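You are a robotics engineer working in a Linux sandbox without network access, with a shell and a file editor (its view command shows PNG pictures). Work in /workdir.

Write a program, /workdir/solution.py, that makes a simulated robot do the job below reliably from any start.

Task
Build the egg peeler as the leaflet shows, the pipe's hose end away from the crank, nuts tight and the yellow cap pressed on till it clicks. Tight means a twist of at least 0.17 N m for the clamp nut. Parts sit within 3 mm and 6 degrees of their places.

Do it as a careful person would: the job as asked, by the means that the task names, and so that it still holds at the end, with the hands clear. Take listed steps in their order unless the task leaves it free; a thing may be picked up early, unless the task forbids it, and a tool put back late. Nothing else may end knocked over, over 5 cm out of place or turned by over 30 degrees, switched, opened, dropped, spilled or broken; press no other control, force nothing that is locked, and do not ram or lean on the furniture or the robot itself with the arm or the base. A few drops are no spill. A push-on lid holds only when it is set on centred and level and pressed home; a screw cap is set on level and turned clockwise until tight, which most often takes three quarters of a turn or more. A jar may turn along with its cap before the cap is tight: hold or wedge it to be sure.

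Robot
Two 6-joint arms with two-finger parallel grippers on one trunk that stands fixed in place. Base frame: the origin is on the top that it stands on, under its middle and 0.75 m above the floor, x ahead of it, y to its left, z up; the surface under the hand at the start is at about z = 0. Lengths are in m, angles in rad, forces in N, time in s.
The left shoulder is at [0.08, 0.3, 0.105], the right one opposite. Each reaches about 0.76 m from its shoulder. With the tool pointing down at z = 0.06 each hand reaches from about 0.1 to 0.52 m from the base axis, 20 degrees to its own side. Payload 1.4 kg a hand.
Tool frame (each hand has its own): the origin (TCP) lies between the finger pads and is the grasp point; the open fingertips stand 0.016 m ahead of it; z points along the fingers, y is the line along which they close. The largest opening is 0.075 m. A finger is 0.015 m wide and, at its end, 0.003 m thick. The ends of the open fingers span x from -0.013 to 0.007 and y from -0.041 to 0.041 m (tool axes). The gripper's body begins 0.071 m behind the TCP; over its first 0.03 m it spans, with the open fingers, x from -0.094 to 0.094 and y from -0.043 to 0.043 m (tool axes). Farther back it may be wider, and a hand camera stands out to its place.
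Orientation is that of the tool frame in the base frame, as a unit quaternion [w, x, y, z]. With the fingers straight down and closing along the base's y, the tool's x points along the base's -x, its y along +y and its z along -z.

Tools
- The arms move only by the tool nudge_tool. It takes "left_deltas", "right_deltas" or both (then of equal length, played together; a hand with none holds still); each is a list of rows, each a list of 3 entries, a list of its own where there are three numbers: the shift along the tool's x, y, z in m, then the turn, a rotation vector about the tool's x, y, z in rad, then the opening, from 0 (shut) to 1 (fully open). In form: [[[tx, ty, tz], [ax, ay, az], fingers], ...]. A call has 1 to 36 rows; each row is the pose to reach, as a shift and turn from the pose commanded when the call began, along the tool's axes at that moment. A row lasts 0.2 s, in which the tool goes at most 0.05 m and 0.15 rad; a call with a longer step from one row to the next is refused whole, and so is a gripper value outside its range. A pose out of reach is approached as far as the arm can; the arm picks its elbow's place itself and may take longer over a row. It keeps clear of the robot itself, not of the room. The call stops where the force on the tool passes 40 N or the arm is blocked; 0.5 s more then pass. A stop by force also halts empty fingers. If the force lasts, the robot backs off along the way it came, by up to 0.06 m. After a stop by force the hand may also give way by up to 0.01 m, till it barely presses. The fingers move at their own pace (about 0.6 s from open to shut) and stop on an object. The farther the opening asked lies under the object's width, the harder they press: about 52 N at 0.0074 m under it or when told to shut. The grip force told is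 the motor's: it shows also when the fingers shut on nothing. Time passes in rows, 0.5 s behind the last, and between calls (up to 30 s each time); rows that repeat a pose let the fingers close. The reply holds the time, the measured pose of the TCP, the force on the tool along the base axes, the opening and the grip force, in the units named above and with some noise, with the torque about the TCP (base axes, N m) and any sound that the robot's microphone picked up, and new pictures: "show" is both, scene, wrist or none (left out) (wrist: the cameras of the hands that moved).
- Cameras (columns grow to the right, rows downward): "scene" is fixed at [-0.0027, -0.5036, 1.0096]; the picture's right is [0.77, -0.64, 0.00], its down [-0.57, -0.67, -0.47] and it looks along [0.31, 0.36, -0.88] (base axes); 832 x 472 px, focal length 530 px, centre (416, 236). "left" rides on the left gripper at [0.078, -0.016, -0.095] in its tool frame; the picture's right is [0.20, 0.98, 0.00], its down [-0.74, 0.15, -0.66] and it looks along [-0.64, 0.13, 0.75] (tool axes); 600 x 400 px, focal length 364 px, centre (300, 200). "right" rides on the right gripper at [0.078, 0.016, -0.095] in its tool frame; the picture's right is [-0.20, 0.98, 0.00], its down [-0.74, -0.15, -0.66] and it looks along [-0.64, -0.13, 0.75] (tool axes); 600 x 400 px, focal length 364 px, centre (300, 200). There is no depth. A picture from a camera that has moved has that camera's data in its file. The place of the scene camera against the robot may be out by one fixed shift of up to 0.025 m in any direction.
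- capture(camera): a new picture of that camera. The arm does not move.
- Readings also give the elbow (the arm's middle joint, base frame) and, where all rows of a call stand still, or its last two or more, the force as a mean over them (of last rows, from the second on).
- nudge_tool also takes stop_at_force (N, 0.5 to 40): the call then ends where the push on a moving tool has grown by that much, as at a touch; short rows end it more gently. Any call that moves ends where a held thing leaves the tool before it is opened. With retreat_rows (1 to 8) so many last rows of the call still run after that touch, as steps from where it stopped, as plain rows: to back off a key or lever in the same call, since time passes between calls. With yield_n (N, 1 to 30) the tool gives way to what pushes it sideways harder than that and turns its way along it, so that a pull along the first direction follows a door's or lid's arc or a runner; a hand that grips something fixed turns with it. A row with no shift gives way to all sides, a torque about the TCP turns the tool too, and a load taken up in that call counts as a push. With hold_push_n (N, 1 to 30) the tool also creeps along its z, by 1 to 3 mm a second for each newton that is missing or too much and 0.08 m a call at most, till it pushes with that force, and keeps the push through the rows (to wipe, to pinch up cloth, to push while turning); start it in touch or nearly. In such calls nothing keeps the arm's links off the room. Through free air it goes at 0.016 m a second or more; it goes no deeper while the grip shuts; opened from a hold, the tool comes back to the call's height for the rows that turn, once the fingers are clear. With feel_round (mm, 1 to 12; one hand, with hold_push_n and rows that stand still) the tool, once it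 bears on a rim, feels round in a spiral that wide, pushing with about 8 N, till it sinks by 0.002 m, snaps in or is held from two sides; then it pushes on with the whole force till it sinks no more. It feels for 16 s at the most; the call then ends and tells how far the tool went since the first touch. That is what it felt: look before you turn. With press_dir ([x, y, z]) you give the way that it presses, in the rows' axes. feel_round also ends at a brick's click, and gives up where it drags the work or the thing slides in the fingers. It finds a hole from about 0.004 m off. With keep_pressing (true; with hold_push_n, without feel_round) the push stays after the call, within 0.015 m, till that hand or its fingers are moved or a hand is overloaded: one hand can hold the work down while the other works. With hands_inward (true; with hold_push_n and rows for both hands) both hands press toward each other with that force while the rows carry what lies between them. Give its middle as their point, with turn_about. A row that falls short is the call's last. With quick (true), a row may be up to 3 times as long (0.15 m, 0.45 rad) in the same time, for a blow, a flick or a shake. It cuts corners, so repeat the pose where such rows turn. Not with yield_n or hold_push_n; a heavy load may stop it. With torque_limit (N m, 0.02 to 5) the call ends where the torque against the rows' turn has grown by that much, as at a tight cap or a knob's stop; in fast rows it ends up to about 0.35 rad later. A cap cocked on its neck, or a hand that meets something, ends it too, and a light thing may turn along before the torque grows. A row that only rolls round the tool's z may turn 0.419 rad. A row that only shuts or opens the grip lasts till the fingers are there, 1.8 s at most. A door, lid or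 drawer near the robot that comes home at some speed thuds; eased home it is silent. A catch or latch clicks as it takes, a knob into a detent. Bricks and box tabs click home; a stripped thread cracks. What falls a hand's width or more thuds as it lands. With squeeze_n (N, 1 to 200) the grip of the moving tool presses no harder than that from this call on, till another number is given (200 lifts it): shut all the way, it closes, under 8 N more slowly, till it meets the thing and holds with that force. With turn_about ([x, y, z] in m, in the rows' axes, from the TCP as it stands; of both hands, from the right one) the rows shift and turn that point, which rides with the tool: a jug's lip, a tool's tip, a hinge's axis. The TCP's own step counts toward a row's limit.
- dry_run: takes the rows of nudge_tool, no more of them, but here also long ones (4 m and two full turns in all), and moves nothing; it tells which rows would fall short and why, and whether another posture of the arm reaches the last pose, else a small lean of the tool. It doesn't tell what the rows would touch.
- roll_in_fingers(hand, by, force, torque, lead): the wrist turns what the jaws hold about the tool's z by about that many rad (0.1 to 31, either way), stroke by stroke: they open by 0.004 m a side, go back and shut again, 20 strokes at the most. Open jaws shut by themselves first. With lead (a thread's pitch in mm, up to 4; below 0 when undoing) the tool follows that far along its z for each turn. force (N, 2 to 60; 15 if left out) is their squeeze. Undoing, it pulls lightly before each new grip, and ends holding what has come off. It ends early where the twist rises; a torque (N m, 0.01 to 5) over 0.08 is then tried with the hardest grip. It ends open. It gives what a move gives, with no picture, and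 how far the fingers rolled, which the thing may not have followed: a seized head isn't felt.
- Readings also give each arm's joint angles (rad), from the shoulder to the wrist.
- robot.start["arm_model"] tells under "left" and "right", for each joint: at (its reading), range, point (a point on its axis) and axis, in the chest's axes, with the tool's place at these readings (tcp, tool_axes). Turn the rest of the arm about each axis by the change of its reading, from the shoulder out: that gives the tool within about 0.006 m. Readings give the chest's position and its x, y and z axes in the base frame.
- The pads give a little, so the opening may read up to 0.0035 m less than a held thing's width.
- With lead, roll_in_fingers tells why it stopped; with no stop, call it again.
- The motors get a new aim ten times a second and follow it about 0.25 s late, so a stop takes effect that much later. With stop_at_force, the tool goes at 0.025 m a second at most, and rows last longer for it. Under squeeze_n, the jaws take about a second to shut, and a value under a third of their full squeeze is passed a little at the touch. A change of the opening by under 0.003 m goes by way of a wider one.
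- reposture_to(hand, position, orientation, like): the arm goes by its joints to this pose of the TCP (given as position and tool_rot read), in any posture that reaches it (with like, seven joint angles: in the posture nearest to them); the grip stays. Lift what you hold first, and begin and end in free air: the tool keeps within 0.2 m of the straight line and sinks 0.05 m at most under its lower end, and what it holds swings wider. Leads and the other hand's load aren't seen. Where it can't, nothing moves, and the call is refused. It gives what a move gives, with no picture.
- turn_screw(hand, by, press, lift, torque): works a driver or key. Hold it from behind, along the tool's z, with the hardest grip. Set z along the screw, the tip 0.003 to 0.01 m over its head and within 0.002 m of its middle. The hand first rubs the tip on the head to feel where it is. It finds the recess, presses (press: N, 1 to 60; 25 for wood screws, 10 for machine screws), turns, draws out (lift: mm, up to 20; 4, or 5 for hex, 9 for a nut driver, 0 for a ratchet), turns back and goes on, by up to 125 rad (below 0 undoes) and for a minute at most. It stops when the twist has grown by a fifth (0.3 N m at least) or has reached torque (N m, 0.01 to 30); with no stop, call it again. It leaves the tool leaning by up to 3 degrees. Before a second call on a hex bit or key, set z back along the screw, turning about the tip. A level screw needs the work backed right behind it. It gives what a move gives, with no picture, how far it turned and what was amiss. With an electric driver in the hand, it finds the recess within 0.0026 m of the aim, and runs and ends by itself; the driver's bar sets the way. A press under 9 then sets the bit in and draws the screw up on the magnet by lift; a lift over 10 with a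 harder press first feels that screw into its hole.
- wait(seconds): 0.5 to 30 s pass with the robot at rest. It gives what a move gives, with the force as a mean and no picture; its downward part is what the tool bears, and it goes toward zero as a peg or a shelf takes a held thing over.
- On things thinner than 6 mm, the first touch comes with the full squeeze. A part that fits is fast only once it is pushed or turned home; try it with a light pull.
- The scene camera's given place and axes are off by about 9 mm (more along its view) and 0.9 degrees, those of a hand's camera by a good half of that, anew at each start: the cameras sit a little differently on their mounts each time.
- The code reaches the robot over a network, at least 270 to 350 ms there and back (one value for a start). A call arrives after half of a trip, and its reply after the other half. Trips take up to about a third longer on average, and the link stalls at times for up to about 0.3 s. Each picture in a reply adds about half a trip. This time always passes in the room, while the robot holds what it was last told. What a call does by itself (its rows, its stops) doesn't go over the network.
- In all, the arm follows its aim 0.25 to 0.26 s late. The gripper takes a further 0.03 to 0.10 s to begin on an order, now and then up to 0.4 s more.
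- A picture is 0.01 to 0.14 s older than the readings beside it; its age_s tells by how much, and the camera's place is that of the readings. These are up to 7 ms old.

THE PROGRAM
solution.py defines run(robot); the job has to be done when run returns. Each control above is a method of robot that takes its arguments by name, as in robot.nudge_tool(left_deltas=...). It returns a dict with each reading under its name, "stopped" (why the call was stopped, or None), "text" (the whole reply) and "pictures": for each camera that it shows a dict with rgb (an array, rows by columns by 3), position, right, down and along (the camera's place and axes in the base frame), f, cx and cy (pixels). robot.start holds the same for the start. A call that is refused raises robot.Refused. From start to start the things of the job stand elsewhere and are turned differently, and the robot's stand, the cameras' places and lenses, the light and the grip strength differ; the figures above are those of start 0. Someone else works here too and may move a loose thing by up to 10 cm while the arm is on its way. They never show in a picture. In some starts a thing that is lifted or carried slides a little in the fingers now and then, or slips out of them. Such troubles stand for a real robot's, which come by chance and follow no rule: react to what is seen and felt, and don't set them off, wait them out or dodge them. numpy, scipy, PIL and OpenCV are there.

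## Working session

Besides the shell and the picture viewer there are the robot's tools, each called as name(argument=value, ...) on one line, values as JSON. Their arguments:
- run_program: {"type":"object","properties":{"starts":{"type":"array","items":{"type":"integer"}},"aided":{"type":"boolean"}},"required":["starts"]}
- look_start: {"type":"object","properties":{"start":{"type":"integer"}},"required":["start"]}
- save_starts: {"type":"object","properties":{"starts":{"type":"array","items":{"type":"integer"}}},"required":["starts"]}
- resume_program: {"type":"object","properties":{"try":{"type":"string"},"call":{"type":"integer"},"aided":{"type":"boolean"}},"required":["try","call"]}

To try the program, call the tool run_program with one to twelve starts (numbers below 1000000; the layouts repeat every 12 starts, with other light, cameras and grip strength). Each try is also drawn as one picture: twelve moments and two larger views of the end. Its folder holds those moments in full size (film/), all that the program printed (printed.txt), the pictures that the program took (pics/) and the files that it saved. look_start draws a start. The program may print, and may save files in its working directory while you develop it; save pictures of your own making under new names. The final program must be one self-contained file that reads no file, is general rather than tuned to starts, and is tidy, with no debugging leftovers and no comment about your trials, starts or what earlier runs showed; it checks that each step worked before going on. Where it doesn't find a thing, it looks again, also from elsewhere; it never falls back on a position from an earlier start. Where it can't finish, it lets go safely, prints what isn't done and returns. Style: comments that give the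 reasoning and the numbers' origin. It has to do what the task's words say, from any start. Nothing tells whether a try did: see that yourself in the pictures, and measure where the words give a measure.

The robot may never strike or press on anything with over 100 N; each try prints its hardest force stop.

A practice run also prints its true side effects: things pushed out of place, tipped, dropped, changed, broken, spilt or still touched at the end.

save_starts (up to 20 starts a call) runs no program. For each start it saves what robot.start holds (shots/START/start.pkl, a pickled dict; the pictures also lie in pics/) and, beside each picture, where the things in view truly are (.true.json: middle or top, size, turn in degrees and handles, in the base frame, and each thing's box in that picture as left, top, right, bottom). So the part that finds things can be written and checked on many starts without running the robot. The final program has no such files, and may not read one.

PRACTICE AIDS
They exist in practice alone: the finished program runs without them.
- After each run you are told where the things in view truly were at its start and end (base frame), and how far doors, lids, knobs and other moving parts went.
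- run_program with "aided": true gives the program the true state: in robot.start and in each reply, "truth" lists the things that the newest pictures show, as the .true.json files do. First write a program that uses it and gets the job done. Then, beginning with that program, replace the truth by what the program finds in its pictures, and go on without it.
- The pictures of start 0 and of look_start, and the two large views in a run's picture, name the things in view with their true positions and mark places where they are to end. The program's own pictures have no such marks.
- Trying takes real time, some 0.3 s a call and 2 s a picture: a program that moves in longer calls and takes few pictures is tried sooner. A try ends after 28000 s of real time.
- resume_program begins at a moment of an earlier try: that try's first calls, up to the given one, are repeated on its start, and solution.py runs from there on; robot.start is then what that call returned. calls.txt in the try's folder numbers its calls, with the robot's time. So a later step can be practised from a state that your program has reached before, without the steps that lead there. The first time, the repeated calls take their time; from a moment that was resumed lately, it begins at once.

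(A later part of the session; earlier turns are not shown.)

```bash
cd /workdir && ls && wc -l src/*.py && cat edit.py && cat solution.py
```

```text
__pycache__
bench.py
cal3.pkl
cand.py
crops.py
crowd.pkl
dev.py
dev2.py
devtools.py
dims.py
dims2.py
dry2.pkl
e1.py
e2.py
e3.py
e4.py
e5.py
e6.py
e7.py
e8.py
edit.py
fr.pkl
fr2.pkl
kin.py
lay.py
lib.py
mock.py
mont.py
o1.txt
o2.txt
p.sh
pics
runs
shots
show.py
solution.py
src
src_old1
src_old2
src_old3
src_old4
src_old5
src_old6
src_old7
src_old8
start0
summ.py
t1.py
t10.py
t11.py
t12.py
t13.py
t14.py
t15.py
t16.py
t17.py
t18.py
t19.py
t2.py
t20.py
t21.py
t22.py
t23.py
t24.py
t25.py
t26.py
t27.py
t28.py
t29.py
t3.py
t30.py
t31.py
t32.py
t33.py
t34.py
t35.py
t36.py
t37.py
t38.py
t39.py
t4.py
t40.py
t41.py
t42.py
t43.py
t44.py
t45.py
t46.py
t47.py
t48.py
t49.py
t5.py
t50.py
t51.py
t52.py
t53.py
t54.py
t55.py
t56.py
t57.py
t58.py
t59.py
t6.py
t60.py
t61.py
t62.py
t63.py
t64.py
t65.py
t66.py
t67.py
t68.py
t69.py
t7.py
t70.py
t71.py
t72.py
t73.py
t74.py
t75.py
t76.py
t77.py
t78.py
t79.py
t8.py
t80.py
t81.py
t82.py
t83.py
t84.py
t85.py
t86.py
t87.py
t88.py
t9.py
v
vis0.py
   249 src/a_geom.py
   170 src/b_models.py
   362 src/c_vision.py
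    71 src/d_kin.py
   169 src/e_arm.py
   271 src/f_scene.py
   178 src/g_reach.py
   205 src/h_motion.py
   287 src/i_survey.py
   320 src/j_hands.py
   288 src/k_fit.py
   118 src/l_job.py
  2688 total
def _p(f): return '/workdir/src/'+f if '/' not in f else '/workdir/'+f
def sub(f,a,b):
    f=_p(f)
    s=open(f).read(); assert s.count(a)==1,(f,a,s.count(a)); open(f,'w').write(s.replace(a,b))
def between(f,a,b,new):
    f=_p(f); s=open(f).read(); i=s.index(a); j=s.index(b,i) if b else len(s); open(f,'w').write(s[:i]+new+s[j:])
import sys; sys.path.insert(0,'/workdir')
from devtools import *
def run(robot): drive(robot,quick=3.0)
```

```bash
cd /workdir && cat src/g_reach.py
```

```text
# ---------------------------------------------------------------- room for the gripper

FULL_GAP = 0.075
PAD_MIDDLE = 2 * MM  # near their tips, the middle of the pads lies so far along the tool's -x


def points_along(lines, step):
    """Points at most `step` apart on lines that are given by their corners, all in mm."""
    legs = [np.array(leg, float) for line in lines for leg in zip(line, line[1:])]
    points = np.vstack([np.linspace(a, b, int(np.linalg.norm(a - b) / step) + 2) for a, b in legs])
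    return np.unique(points, axis=0) * MM


TIP_POINTS = points_along([[FINGER_TIP[k] for k in line] for line in ((4, 0, 1, 5), (6, 2, 3, 7))], 3.5)
# Toward its root a finger flares out along -x in a hollow curve, and thickens to 20 mm.
ROOT_POINTS = points_along([[(-30, 0, -12), (-52, 2, -33), (-72, 3, -44), (-93, 4, -53)],
                            [(-30, 7.4, -12), (-52, 15, -33), (-72, 20, -44), (-93, 24, -53)],
                            [(-58, 10, -36), (-93, 14, -53)], [(-12, 7.4, -12), (-38, 26, -66)],
                            [(6.2, 0, -12), (6.4, 0, -66)], [(6.2, 7.4, -12), (6.4, 30, -66)]], 7)
# The plate that the fingers run on, the wrist behind it, and the camera's box on its bracket for either hand.
BODY_POINTS = np.vstack(
    [MM * np.array([*itertools.product(np.linspace(-92, 4, 7), np.linspace(-42, 42, 6), [-70]),
                    *itertools.product((-84, -44, -10), (-32, 32), (-110, -150, -195)),
                    *itertools.product((10, 28, 46, 64), (-8, 8), [-112])])]
    + [apply(camera_mount(hand), MM * np.array([*itertools.product((-12, 12), (-12, 0, 12), (-4, -28))]))
       for hand in HANDS])


def placed(tools, points):
    tools = np.float32(tools)
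    return np.float32(points) @ np.swapaxes(tools[..., :3, :3], -1, -2) + tools[..., None, :3, 3]


def clearance(relief, tools, gap, widen, load=None):
    """How high the gripper and its load are over all that stands within `widen` mm of them.
    Where its points are sparser, the relief is widened further to close the gaps."""
    found = [relief.clearance(placed(tools, BODY_POINTS), widen + 8)]
    for side in BOTH:
        finger = tools.copy()
        finger[..., :3, 3] += tools[..., :3, 1] * side * np.asarray(gap)[..., None] / 2
        found += [relief.clearance(placed(finger, TIP_POINTS * [1, side, 1]), widen),
                  relief.clearance(placed(finger, ROOT_POINTS * [1, side, 1]), widen + 2)]
    if load is not None:
        found.append(relief.clearance(placed(tools, load), widen + 2))
    return np.min(found, axis=0)


def arm_clearance(relief, hand, q):
    """The same for the wrist's joints and the lower half of the forearm, taken as 5 cm thick all round."""
    _, elbow, pitch, wrist = np.moveaxis(skeleton(hand, q), -2, 0)
    return relief.clearance(np.stack([wrist, pitch, 0.6 * pitch + 0.4 * elbow], -2), 50) - 0.05


def from_rod(X, a, b):
    """The distances of points [..., n, 3] from the line between a and b [..., 3]."""
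    X, along = X - np.asarray(a)[..., None, :], np.subtract(b, a)[..., None, :]
    share = np.clip((X * along).sum(-1) / (along ** 2).sum(-1), 0, 1)
    return np.linalg.norm(X - share[..., None] * along, axis=-1)


# The robot keeps its hands off itself by a coarse model of its own. Balls on the left hand (place
# and radius) and rods for the foot plate, the mast and its base (ends and radius), fitted to where
# its dry runs begin to refuse poses, agree with that within 8 mm.
HAND_BALLS = MM * np.array([(x, y * side, z, radius) for side in BOTH for x, y, z, radius
                            in ((-4, 37, 0, 0), (-6, 48, -59, 7), (-65, 35, -64, 20))]
                           + [(81, -19, -111, 7), (-42, 0, -141, 19)])
FIXED_RODS = MM * np.array([(60, 229, 33, 60, 371, 33, 56), (0, 0, -50, 0, 0, 49, 60), (0, 0, 0, 0, 0, 900, 25)])


def crowding(hand, q):
    """How much nearer than is comfortable (m) the arm is to the robot's other parts and to itself."""
    shoulder, elbow, pitch, wrist = np.moveaxis(skeleton(hand, q), -2, 0)
    X = placed(tool_pose(hand, q), HAND_BALLS[:, :3] * [1, SIDE[hand], 1])
    mirrored = np.stack([X[..., 0], np.abs(X[..., 1]), X[..., 2]], -1)
    gaps = [from_rod(mirrored, rod[:3], rod[3:6]) - rod[6] for rod in FIXED_RODS] + [from_rod(X, shoulder, elbow) - 0.055]
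    forearm = np.linalg.norm(np.linspace(elbow, pitch, 7)[..., :2], axis=-1).min(0)
    return np.max([(HAND_BALLS[:, 3] + 4 * MM - np.min(gaps, axis=0)).max(-1), 0.075 - forearm,
                   0.095 - np.linalg.norm(wrist[..., :2], axis=-1)], axis=0)


# ---------------------------------------------------------------- grasps

# A pinch is a line through a part on which the pads can close: a point of it (mm), its
# direction, the part's width there, a cost for being off centre or less firm, and how much
# wider than the part the fingers come.
Pinch = namedtuple("Pinch", "centre axis width cost spare")


def pinches(axis, width, centres, cost=0.0, spare=9):
    first = np.array(centres[0])
    return [Pinch(c, axis, width, cost + 0.025 * np.linalg.norm(c - first), spare) for c in centres]


PINCHES = {
    PAN: pinches(EY, 54, [(x, 0, 5) for x in (0, -14, 14, -28, 28)]),
    BLOCK: pinches(EX, 17.9, [(0, y, z) for y in (0, -6, 6) for z in (4, -4)])
    + pinches(EX, 17.9, [(0, y, 4) for y in (-27, 27)], 1.5) + pinches(EY, 16.6, [(0, 0, 5)], 1.2, 5),
    DRIVE: pinches(EY, 24, [(x, 0, 0) for x in (8, -6, 22, -20, 36)]),
    IDLER: pinches(EY, 24, [(x, 0, 0) for x in (4, -10, 18, -24, 32)]),
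    CLAMP: pinches(EX, 7.7, [(0, 0, z) for z in (0, 8, 18)])
    + pinches(EY, 22.6, [(0, 0, z) for z in (4, 16, 26)], 2) + pinches(EZ, 8.3, [(0, 24, -16)], 3)
    + pinches(EX, 17.8, [(0, 30, -13)], 2.5),
    NUT: pinches(EY, 22.8, [(0, 0, 0)]) + pinches(EZ, 14, [(0, 0, 0)], 2),
    GUARD: pinches(EY, 3.8, [(x, 0, 10) for x in (0, -14, 14, -28, 28)])
    + pinches(EZ, 41.6, [(x, 0, 0) for x in (0, 20, 40)], 1),
    SPACER: pinches(EY, 22, [(0, 0, z) for z in (3, 0, 7)]),
    WHEEL: pinches(EY, 23.8, [(0, 0, z) for z in (5, 7, 9)]) + pinches(EZ, 8, [(-30, 0, -6)], 3),
    CAP: pinches(EY, 19.8, [(0, 0, 1)]),
    PIPE: pinches(EY, 12, [(x, 0, 0) for x in (-12, 2, -26, 16, -40)]),
}


class Grasps:
    """All ways to hold a kind of part: tool poses in its frame, as [grasp, symmetry]. The same
    grasp may be taken under one symmetry and given up under another."""

    TILTS = np.arange(0, 360, 10) * DEG

    def __init__(self, kind):
        found = []
        for pinch in PINCHES[kind]:
            for spin, side in itertools.product(self._spins(kind), BOTH):
                y = side * pinch.axis
                x = across(y)[0]
                fan = spin @ pose(np.c_[x, y, np.cross(x, y)], np.array(pinch.centre) * MM) @ turns(1, self.TILTS)
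                for back, cost in ((4, 0), (8, 0.25), (11, 0.8)):  # the tips reach 16 mm less that past the pinch
                    found += [(T, pinch.width * MM, pinch.spare * MM, pinch.cost + cost)
                              for T in fan @ shift(PAD_MIDDLE, 0, -back * MM) if self._fits(kind, T, pinch)]
        tools, self.width, self.spare, self.cost = map(np.array, zip(*found))
        angles = np.arange(0, 360, 15) * DEG
        spins = [np.eye(4)] if kind.spin is None else turns(int(kind.spin.argmax()), angles)
        self.symmetries = np.array([spin @ twin for twin in kind.twins for spin in spins])
        self.tools = self.symmetries @ tools[:, None]

    @staticmethod
    def _spins(kind):
        """The wheel's hub is round, but its handle makes each way of closing on it another grasp."""
        return turns(2, np.arange(0, 180, 15) * DEG) if kind is WHEEL else [np.eye(4)]

    @staticmethod
    def _fits(kind, T, pinch):
        """Whether the gripper misses the part; its fingers have to pass the wheel's handle widely."""
        strays = [(x, y, 0) for x in BOTH for y in (0, 3, 6)] if kind is WHEEL else [(0, 0, 0)]
        offsets = (np.array(strays)[:, None] * [2, 1, 0] + EY * (pinch.width + pinch.spare) / 2) * MM
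        finger = np.vstack(np.vstack([TIP_POINTS, ROOT_POINTS])[::2] + offsets)
        points = np.vstack([finger, finger * [1, -1, 1], BODY_POINTS])
        return kind.shape.depth(apply(T, points)).max() < -1.2 * MM


GRASPS = {kind: Grasps(kind) for kind in PARTS}


def grasp_costs(arm, T, tools, gaps, relief, rise, lenient=False):
    """What it costs this arm to have its tool at T @ tools [grasp, symmetry], opened by gaps
    [grasp]; infinite where the hand has no room, or can't also be `rise` higher. Plans pay
    dearly for using up their margins; with a part in the fingers already, even less will do."""
    least_room, least_clearance = (0.005, -2.5 * MM) if lenient else (0.025, -1 * MM)
    cost = np.full(tools.shape[:2], np.inf)
    up = T[2, :3] @ tools[..., :3, :3]
    index = np.argwhere((up[..., 2] < 0.1 * lenient - 0.55) & (np.abs(up[..., 1]) < 0.55))
    tools = T @ tools[tuple(index.T)]
    room = np.full(len(tools), np.inf)
    for raised in (shift(z=rise), np.eye(4)):
        q = arm.joints_for(raised @ tools)
        room = np.minimum(np.minimum(room, ease(q)), ease(joint_angles(arm.hand, raised @ tools)) + 0.02)
        index, tools, room, q = (a[room > least_room] for a in (index, tools, room, q))
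    gap = gaps[index[:, 0]]
    free = clearance(relief, tools, gap, 0)
    index, tools, room, q, gap, free = (a[free > least_clearance] for a in (index, tools, room, q, gap, free))
    tight = sum(clearance(relief, tools, gap, widen) < above * MM for widen, above in ((2, 2), (5, 3.5)))
    margins = 0.7 * tight + 2.5 * (free < 1.2 * MM) + 2.5 * (free < 0) + 3 * (room < 0.05)
    crowded = np.maximum(crowding(arm.hand, q) + 0.008, 0)
    cost[tuple(index.T)] = (margins + 10 * np.maximum(0.2 - room, 0) + 2 * (1 + tools[:, 2, 2])
                            + 6 * tools[:, 2, 1] ** 2 + np.where(crowded < 0.024, 250 * crowded, np.inf)
                            + 100 * np.clip(-arm_clearance(relief, arm.hand, q), 0, 0.03) + arm.reluctance(tools))
    return cost
```

```bash
cd /workdir && cat src/j_hands.py src/l_job.py
```

```text
# ---------------------------------------------------------------- the leaflet

class Step:
    """A kind of part goes on a seat (mm, in the frame). It first meets what guides it `entry` mm
    higher, is lowered as far as `release`, and lies at `rest` when the fingers have left it."""

    def __init__(self, kind, place, entry, release=0, rest=0):
        self.kind, self.seat = kind, shift(*np.array(place) * MM)
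        self.entry, self.release, self.rest = entry * MM, release * MM, rest * MM


MIDDLE = sum(PIERS) / 2
STAGES = [[Step(PAN, (MIDDLE, 0, 30), 66)],
          [Step(BLOCK, (x, 0, 63), 50) for x in PIERS],
          [Step(DRIVE, (MIDDLE, -ROLLER_Y, 62.5), 18)],
          [Step(IDLER, (MIDDLE, ROLLER_Y, 62.5), 18, 11)],  # no finger fits between the rollers
          [Step(CLAMP, (x, 0, 96), 24) for x in PIERS],
          [Step(NUT, (x, y * STUD_Y, 93), 14, 6, 6) for x in PIERS for y in BOTH],  # it rests on the thread
          [Step(GUARD, (MIDDLE, y * GUARD_Y, 81.3), 22) for y in BOTH],
          [Step(SPACER, (*SPINDLE_XY, 61), 58)],
          [Step(WHEEL, (*SPINDLE_XY, 84), 32)],
          [Step(CAP, (*SPINDLE_XY, 104), 10, 2.5)],  # it meets its catch there
          [Step(PIPE, (MIDDLE, 0, 132), 14)]]


# ---------------------------------------------------------------- taking parts and putting them down

# The fingers come square to a part with what its pinch has to spare; at a cost, with half of it.
# Where they can't get square to it they come at a slant, and tip it into line as they close.
Approach = namedtuple("Approach", "slant spare cost")
APPROACHES = [Approach(slant * DEG, spare, cost) for slant, spare, cost
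              in ((0, 1, 0), (0, 0.5, 2), (-14, 1.5, 2.5), (14, 1.5, 2.5), (-26, 1.8, 4), (26, 1.8, 4))]


def slanted(approach, width):
    """The tool's pose as it comes, against its pose on a part of that width, which tips on its lower edge."""
    edge = np.multiply.outer(width, np.sign(approach.slant) * EY / 2) + 8 * MM * EZ
    T = turns(0, np.full(np.shape(width), approach.slant))
    T[..., :3, 3] = edge - edge @ rot(EX * approach.slant).T
    return T


# One carry of a part: `grasp` is the tool's pose in the part's frame, and `stop` the place on
# the table where it is to be put down for another grasp, or None if it goes to its seat.
Carry = namedtuple("Carry", "cost arm grasp approach width spare stop")


def leaning_poses(kind, T):
    """Poses in which a part leans by 24 degrees on its lower edge, and falls back to T when let
    go (the spacer, the tallest, tips over at 40). So a part that lies on its side can be stood
    up without tilting the hand by 45 degrees, at which its body would meet the table."""
    found = []
    for angle in np.arange(0, 360, 45) * DEG:
        U = nudged(T, np.r_[0, 0, 0, 24 * DEG * np.cos(angle), 24 * DEG * np.sin(angle), 0])
        found.append(shift(z=apply(T, kind.shape.corners)[:, 2].min() - apply(U, kind.shape.corners)[:, 2].min()) @ U)
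    return found


class Hands(Lookout):

    def __init__(self, robot):
        super().__init__(robot)
        self.regrasps = 0  # since a part was last fitted; each makes the next dearer

    def taking_costs(self, kind, T, reliefs, approach=APPROACHES[0]):
        """[arm, grasp, symmetry], for a part that lies at T."""
        grasps = GRASPS[kind]
        tools, gaps = grasps.tools @ slanted(approach, grasps.width[:, None]), grasps.width + approach.spare * grasps.spare
        ground = self.scene.ground(T[:2, 3])
        lowest = apply(T, kind.shape.corners)[:, 2].min()
        if not ground and lowest < 6 * MM:  # it is on the table, whatever pictures say, and a slanted finger may be too
            T = shift(z=2 * MM * bool(approach.slant) - lowest) @ T
        cost = approach.cost + 3 * bool(ground and approach.slant)  # on a tray's pegs and holders it can't tip
        return cost + np.array([grasp_costs(arm, T, tools, gaps, relief, 0.012)
                                for arm, relief in zip(self.arms, reliefs)])

    def seating_costs(self, arm, step, tools, widths, relief, lenient=False):
        goal, rise = self.scene.frame.pose @ shift(z=step.release) @ step.seat, step.entry - step.release + 5 * MM
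        return 1.5 * grasp_costs(arm, goal, tools, widths + 4 * MM, relief, rise, lenient)

    def stops(self, kind, relief, rest):
        """Poses, well spread, in which a part can rest free on the table or on a tray: most of them
        within easy reach of both arms, and some of each alone. The table is only known to reach
        as far to the sides as the arms' feet and the trays."""
        sides = [-0.35, 0.35] + [tray.place[1] + 0.15 * side for tray in self.scene.of(TRAY) for side in BOTH]
        poses = headings_of(kind, rest, 0.2 * kind.radius)
        reach = np.array([np.linalg.norm(CELLS - BASE[hand], axis=1) for hand in HANDS])
        cramped = np.maximum(0.22 - reach.min(0), 0) + np.maximum(0.19 - np.linalg.norm(CELLS, axis=1), 0)
        wishes = [np.abs(reach.max(0) - 0.37)] * max(3, 14 // len(poses)) + list(np.abs(reach - 0.3) + 0.1 * reach[::-1])
        found = []
        for T in poses:
            X = CELLS[:, None] + apply(T, thinned(kind.shape.edges, 120)[:, :3])
            ground = relief.under(X).min(1)
            free = (relief.under(X, 14).max(1) < ground + 0.5 * MM) & (ground < 9 * MM)
            free &= (X[..., 1].min(1) > min(sides)) & (X[..., 1].max(1) < max(sides)) & (X[..., 0].min(1) > 0.02)
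            for wish in wishes:
                if free.any():
                    k = np.where(free, wish + 2 * cramped, np.inf).argmin()
                    found.append(shift(*CELLS[k, :2], ground[k]) @ T)
                    free &= np.linalg.norm(CELLS - CELLS[k], axis=1) > 0.07
        return found

    def detours(self, thing):
        """Stops for a thing, and for each the number of the one in whose pose it comes to rest."""
        kind, relief = thing.kind, self.relief(None, [thing])
        stops = self.stops(kind, relief, kind.rests[0])
        ends = list(range(len(stops)))
        if thing.pose[2, 2] < 0.5:
            for end in ends[:3]:
                leaning = leaning_poses(kind, stops[end])
                stops, ends = stops + leaning, ends + [end] * len(leaning)
            stops += self.stops(kind, relief, kind.rest_like(thing.pose))[::2]
            ends += range(len(ends), len(stops))
        return stops, ends

    def plan(self, thing, step, detours=True):
        """The first carry of the cheapest way to get a thing to its seat. Where no grasp suits
        both ends, that way leads over one or two stops on the table."""
        grasps, reliefs = GRASPS[thing.kind], [self.relief(arm, [thing]) for arm in self.arms]
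        onward = np.array([self.seating_costs(arm, step, grasps.tools, grasps.width, relief).min(1)
                           for arm, relief in zip(self.arms, reliefs)])
        take = self.taking_costs(thing.kind, thing.pose, reliefs)[None]
        if (take[0].min(2) + onward).min() > onward.min() + 3:
            take = np.array([self.taking_costs(thing.kind, thing.pose, reliefs, way) for way in APPROACHES])
        first = take.min((0, 3)) + grasps.cost
        stops, via, regrasp = [], np.zeros(onward.shape, int), 3.5 + 1.5 * self.regrasps
        if detours and (first + onward).min() > first.min() + regrasp + (grasps.cost + onward).min() + 1:
            stops, ends = self.detours(thing)
            there = np.array([self.taking_costs(thing.kind, T, reliefs).min(2) for T in stops])
            for _ in range(2 * bool(stops)):
                from_stop = regrasp + (there[ends] + grasps.cost + onward).min((1, 2))
                ways = np.concatenate([onward[None], there + from_stop[:, None, None]])
                via, onward = np.where(ways.argmin(0) > 0, ways.argmin(0), via), ways.min(0)
        a, k = np.unravel_index((first + onward).argmin(), first.shape)
        way, symmetry = np.unravel_index(take[:, a, k].argmin(), take[:, a, k].shape)
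        grasp = grasps.tools[k, symmetry] @ slanted(APPROACHES[way], grasps.width[k])
        return Carry(first[a, k] + onward[a, k], self.arms[a], grasp, APPROACHES[way],
                     grasps.width[k], grasps.spare[k], [None, *stops][via[a, k]])

    def over(self, arm, T, height):
        """The posture that has the tool so much over T. Where the wrist can't keep it upright, or
        the hand would near its own arm, that height is made by leaning the whole arm back."""
        limit = max(crowding(arm.hand, arm.joints_for(T)) + MM, -4 * MM)
        for share in (1, 0.75, 0.5, 0.25, 0):
            q = arm.joints_for(shift(z=share * height) @ T)
            if arm.ease(q) > 0.03 and not crowding(arm.hand, q) > limit:
                break
        return q - [0, (1 - share) * height / np.linalg.norm((T[:3, 3] - BASE[arm.hand])[:2]), 0, 0, 0, 0]

    def rise(self, arm, height):
        path = through(np.array([arm.joints, self.over(arm, arm.tool, height / 2), self.over(arm, arm.tool, height)]), 4)
        return self.play({arm: paced(arm.hand, path, 0.3)})

    def headroom(self, arm, T, gaps):
        """How far the tool has to be over T for the hand, at these openings, and its load to clear all that is near."""
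        lowest = clearance(self.relief(), np.array([T] * len(gaps)), np.array(gaps), 6, arm.load_points()).min()
        return np.clip(0.01 - lowest, 0.03, 0.09)

    def descend(self, arm, T, height):
        """Come down from so much over T, lined up before the fingers get between things."""
        for level in [height - 5 * MM] + [0.02] * bool(height > 0.04):
            self.settle(arm, arm.true_tool(self.over(arm, T, level)), 1.8 * MM)
        self.glide(arm, T)
        self.settle(arm, T, 1.4 * MM)

    def sink(self, arm, T, stride):
        """Go straight down toward T by strides, till the hand is there or something holds it up;
        tell which. The arm gives by about 2 mm a newton, so a stride also bounds the push."""
        height = arm.tool[2, 3] - T[2, 3]
        while height > 0:
            height = height - stride if height > 1.3 * stride else 0
            if not self.glide(arm, shift(z=height) @ T, 0.12, keep=0) or arm.tool[2, 3] - T[2, 3] > height + 4.5 * MM:
                return False
        return True

    def inspect(self, thing, arm, reach):
        """Look at a studied part past the fingers, which takes out the arm's errors in this posture,
        and tell how well (0 to 1) it is seen to be still in its place."""
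        match = self.scene.refit(self.look(arm), thing, reach, leeway(4, 2, 0.1, 0.3))
        T = thing.kind.lengthwise_as(match.pose, thing.pose, thing.place)
        note(" see", thing.kind.name, arm.hand, match.score, match.share, gap_between(T, thing.pose) * U, gap_between(match.pose, T)[:3] / MM)
        moved = np.linalg.norm(T[:3, 3] - thing.place)
        if match.share < 0.12:
            return 1.0
        if match.score > 0.3 and moved < 9 * MM:
            thing.pose = T
        return match.score * (moved < 5.5 * MM)

    def approach(self, thing, step):
        """Study a part, hover over it, and settle on a carry that the robot can make."""
        self.study(thing, self.plan(thing, step, False).arm)
        arm, doubted = None, False
        for _ in range(14):
            carry = self.plan(thing, step)
            T = thing.pose @ carry.grasp
            if not np.isfinite(carry.cost):
                if thing.kind.spin is None:
                    break
                thing.pose = thing.pose @ turn(thing.kind.spin, 6.5 * DEG)  # for grasps between those tried
            elif carry.arm is not arm:
                arm = carry.arm
                arm.opening = 1.0
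                self.go(arm, self.over(arm, T, 0.075))
                if self.inspect(thing, arm, 0.008) < 0.4 and not doubted:
                    self.study(thing, arm)
                    arm, doubted = None, True
            else:
                arm.opening = min((carry.width + carry.approach.spare * carry.spare) / FULL_GAP, 1)
                if self.can_reach(arm, arm.joints_for(T)):
                    return carry
                arm.setbacks.append(T)
        raise Awkward(thing)

    def pick(self, thing, step):
        carry = self.approach(thing, step)
        arm = carry.arm
        note("PICK", thing.kind.name, arm.hand, carry.cost, thing.place / MM, carry.grasp[:3, 3] / MM, (thing.pose @ carry.grasp)[:3, 2] * 10, carry.stop is not None and carry.stop[:3, 3] / MM)
        self.grip(arm, arm.opening * FULL_GAP)  # up here, the fingers sweep nothing along as they narrow
        height = min(self.headroom(arm, thing.pose @ carry.grasp, [arm.gap]), 0.07)
        self.go(arm, self.over(arm, thing.pose @ carry.grasp, height))
        if self.inspect(thing, arm, 0.004) < 0.2:
            raise Trouble(f"the {thing.kind.name} has moved")
        T = thing.pose @ carry.grasp
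        self.descend(arm, T, height)
        if carry.approach.slant:  # the upper finger gets past a low part's edge only with the other one on the ground
            self.sink(arm, shift(z=-4 * MM) @ T, 4 * MM)
        self.grip(arm, 0)
        note(" gap", arm.gap / MM, carry.width / MM, "off", gap_between(arm.tool, T) * U)
        if not (arm.grips and -2 * MM < carry.width - arm.gap < 4 * MM):  # the pads give by up to 3.5 mm
            arm.setbacks.append(T)
            self.let_go(arm)
            raise Trouble(f"the fingers missed the {thing.kind.name}")
        arm.load, arm.width, arm.spare, arm.taken_at, thing.held = thing, arm.gap, carry.spare, arm.tool, True
        slip = gap_between(inv(arm.tool) @ T, np.eye(4)) * [1, 0, 1, 0, 1, 0]  # the pads take out the rest
        arm.hold = nudged(np.eye(4), slip) @ slanted(carry.approach, carry.width) @ inv(carry.grasp)
        self.lift_clear(arm)
        return carry

    def lift_clear(self, arm):
        """Go straight up till the hand and its load are off all pegs, studs and slots."""
        self.rise(arm, self.headroom(arm, arm.tool, [arm.gap] if arm.load else np.linspace(arm.gap, FULL_GAP, 5)))

    def let_go(self, arm):
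        """Open, by no more than there is room for, and go up."""
        self.relax(arm)
        wide = arm.gap + max(1.3 * arm.spare, 6 * MM)
        roomy = clearance(self.relief(), arm.tool[None], wide, 1)[0] > 0
        if arm.load:
            arm.load.pose, arm.load.held, arm.load = arm.tool @ arm.hold, False, None
        self.grip(arm, wide if roomy else arm.gap + 6 * MM)
        self.lift_clear(arm)

    def fit_load(self, view):
        """Find the held part in the picture. The pads centre it and set it square to them, but
        it may have slid down between them, and pivoted about the line on which they close."""
        arm = view.arm
        if not arm.grips:
            raise Trouble(f"the {arm.load.kind.name} has slipped out")
        kind, y = arm.load.kind, view.tool[:3, 1]
        level = unit(np.cross(y, EZ))
        axes = block_diag(view.tool[:3, :3], np.c_[level, y, np.cross(level, y)])
        pivot = 4 if kind.radius > 0.03 else 1.5  # a small part has no lever to be turned by
        yaw = 1.5 if kind.radius > 0.055 else 0.05  # only in a large one do pictures tell more than the pads
        prior = axes @ np.diag(1 / np.r_[np.array([3, 0.4, 2]) * MM, np.array([0.03, pivot, yaw]) * DEG] ** 2) @ axes.T
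        hiders = self.scene.hiders(view, view.tool @ arm.hold, kind.radius, self.scene.of(TRAY))
        down = -view.tool[2, :3] * [1, 0, 1]
        best = best_worth = None
        for drop, angle in itertools.product(np.arange(0, 31, 5) * MM, np.array([0, -9, 9, -19, 19, -30, 30]) * DEG):
            T = view.tool @ turn(EY, angle) @ shift(*drop * down) @ arm.hold
            match = fit(view, kind.shape, T, prior, (9, 6, 4, 2.5, 1.5, 0.8), hiders)
            worth = match.score * ramp(match.share, 0.05, 0.2) - 0.07 * bool(drop) - 0.12 * bool(angle)
            if best is None:
                best, best_worth = match, match.score
            elif worth > best_worth:
                best, best_worth = match, worth
            if best_worth > 0.5:
                break
        hold = kind.nearest(inv(view.tool) @ best.pose, arm.hold)
        kept = kind.lengthwise_as(hold, arm.hold, 7 * MM * EZ)
        note("  load", best.score, best.share, gap_between(kept, arm.hold) * U, gap_between(hold, kept)[:3] / MM)
        if best.score > 0.3:  # one end seen at a slant tells less than the study did, unless the part has slid
            sagged = np.linalg.norm(apply(inv(kept), np.zeros(3)) - apply(inv(arm.hold), np.zeros(3)))
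            arm.hold = hold if sagged > 4.5 * MM or kind.apart(hold, kept) > 14 * MM else kept

    def set_down(self, arm, stop):
        """Stand the load on the table: at that stop, or else where it suits the way it is held."""
        thing, relief = arm.load, self.relief(arm)
        self.regrasps += 1
        for height in (0.05, 0.014):
            T = self.cheapest(arm, [stop], relief)
            if T is None:
                T = self.cheapest(arm, self.detours(thing)[0], relief)
            if T is None:
                return self.put_back(arm)
            stop = T @ arm.hold
            self.go(arm, self.over(arm, T, height))
            self.fit_load(self.look(arm))
        T = thing.kind.nearest(stop, arm.tool @ arm.hold) @ inv(arm.hold)
        self.settle(arm, shift(z=8 * MM) @ T, 2.5 * MM)
        self.sink(arm, shift(z=-2.5 * MM) @ T, 6 * MM)
        note("SET", thing.kind.name, stop[:3, 3] / MM, gap_between(arm.tool, T) * U, self.stopped[:60])
        self.let_go(arm)
        thing.pose = self.scene.at_rest(thing.kind, stop)

    def put_back(self, arm):
        """Lower a load that sits askew in the fingers where it came from, till it touches."""
        note("PUT BACK")
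        self.go(arm, self.over(arm, arm.taken_at, 0.06))
        self.sink(arm, arm.taken_at, 7 * MM)
        self.let_go(arm)

    def cheapest(self, arm, places, relief):
        """The best tool pose that has the load at one of the places, if there is any."""
        tools = (GRASPS[arm.load.kind].symmetries @ inv(arm.hold))[None]
        options = [(cost, T @ tool) for T in places for cost, tool in
                   zip(grasp_costs(arm, T, tools, np.array([arm.width + 6 * MM]), relief, 0.015, True)[0], tools[0])]
        cost, T = min(options, key=lambda option: option[0], default=(np.inf, None))
        return T if np.isfinite(cost) else None


# ---------------------------------------------------------------- the job

class Job(Fitter):

    def __init__(self, robot):
        super().__init__(robot)
        self.placed = {}  # the part that is on each step's seat
        self.done = set()

    def choose(self, steps):
        """Of the parts and seats that are left of one stage, the pair to begin with."""
        kind = steps[0].kind
        if not self.scene.loose(kind):
            self.seek(kind, [])
        things = self.scene.loose(kind)
        if not things:
            raise Trouble(f"no {kind.name} is to be seen")
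        if len(things) == len(steps) == 1:
            return things[0], steps[0]
        costs = np.minimum([[self.plan(thing, step, False).cost for step in steps] for thing in things], 15)
        i, j = min(zip(*linear_sum_assignment(costs)), key=lambda pair: costs[pair])
        return things[i], steps[j]

    def advance(self, steps):
        """Do one of these steps, or bring a part nearer to its seat."""
        step = next((step for step in steps if step in self.placed), None)
        if step is None:
            thing, step = self.choose(steps)
            carry = self.pick(thing, step)
            if carry.stop is not None:
                return self.set_down(carry.arm, carry.stop)
            self.heard = ""
            self.insert(carry.arm, step)
            if step.kind is CAP:
                self.press_home(carry.arm, step)
            self.let_go(carry.arm)
            if step.kind is not CAP:  # its click has told that it is home
                self.check_seat(carry.arm, thing, step)
            self.placed[step], self.regrasps = thing, 0
        thing = self.placed[step]
        if step.kind is NUT:
            self.tighten(thing, step)
        thing.seat, thing.pose = step.seat, self.seat_pose(step, 0)
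        self.done.add(step)

    def free_hands(self):
        """Take each hand off whatever it is at. A load that has slipped out is returned, with the
        way that it was carried."""
        lost = []
        for arm in self.arms:
            if arm.load and not arm.grips:
                lost.append((arm.load, np.linspace(arm.load.place, (arm.tool @ arm.hold)[:3, 3], 8)))
                arm.load = None
            if not arm.load and arm.opening == 0:
                self.let_go(arm)
            elif clearance(self.relief(), arm.tool[None], arm.gap, 4, arm.load_points()) < 0.012:
                self.relax(arm)
                self.lift_clear(arm)
        return lost

    def recover(self, trouble):
        """Get back to empty hands and a true picture of the table."""
        lost = self.free_hands()
        thing = getattr(trouble, "thing", None)
        if thing is self.scene.frame:
            self.seek_frame()
        elif thing is not None and thing in self.scene.things:
            lost.append((thing, [thing.place]))
            if isinstance(trouble, Missing):
                self.scene.mirages.append(thing)
        for thing, _ in lost:
            self.scene.things.remove(thing)
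        for arm in self.arms:
            if arm.load:
                self.fit_load(self.look(arm))
                self.set_down(arm, arm.load.pose)
        for thing, places in lost:
            self.seek(thing.kind, places)

    def build(self, steps):
        """Do one stage of the leaflet, taking up again whatever goes wrong."""
        trouble = None
        for _ in range(8 + 4 * len(steps)):
            try:
                if trouble:
                    self.recover(trouble)
                    trouble = None
                self.advance([step for step in steps if step not in self.done])
            except (Trouble, ValueError) as new:  # the latter comes of sums with a pose that is out of reach
                note("TROUBLE", new)
                trouble = new
            if self.done.issuperset(steps):
                return
        raise trouble or Trouble(f"the {steps[0].kind.name} can't be brought to its seat")

    def stand_clear(self):
        self.free_hands()
        for arm in self.arms:
            if arm.load:
                self.put_back(arm)
        self.park(self.arms)


def run(robot):
    job = Job(robot)
    try:
        job.survey()
        for steps in STAGES:
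            job.build(steps)
    except (Trouble, ValueError) as trouble:
        left = [step.kind.name for steps in STAGES for step in steps if step not in job.done]
        print(f"Gave up, as {trouble}. Not done: {', '.join(left)}.")
    try:
        job.stand_clear()
    except Trouble as trouble:
        print(f"The hands are not clear: {trouble}.")
```

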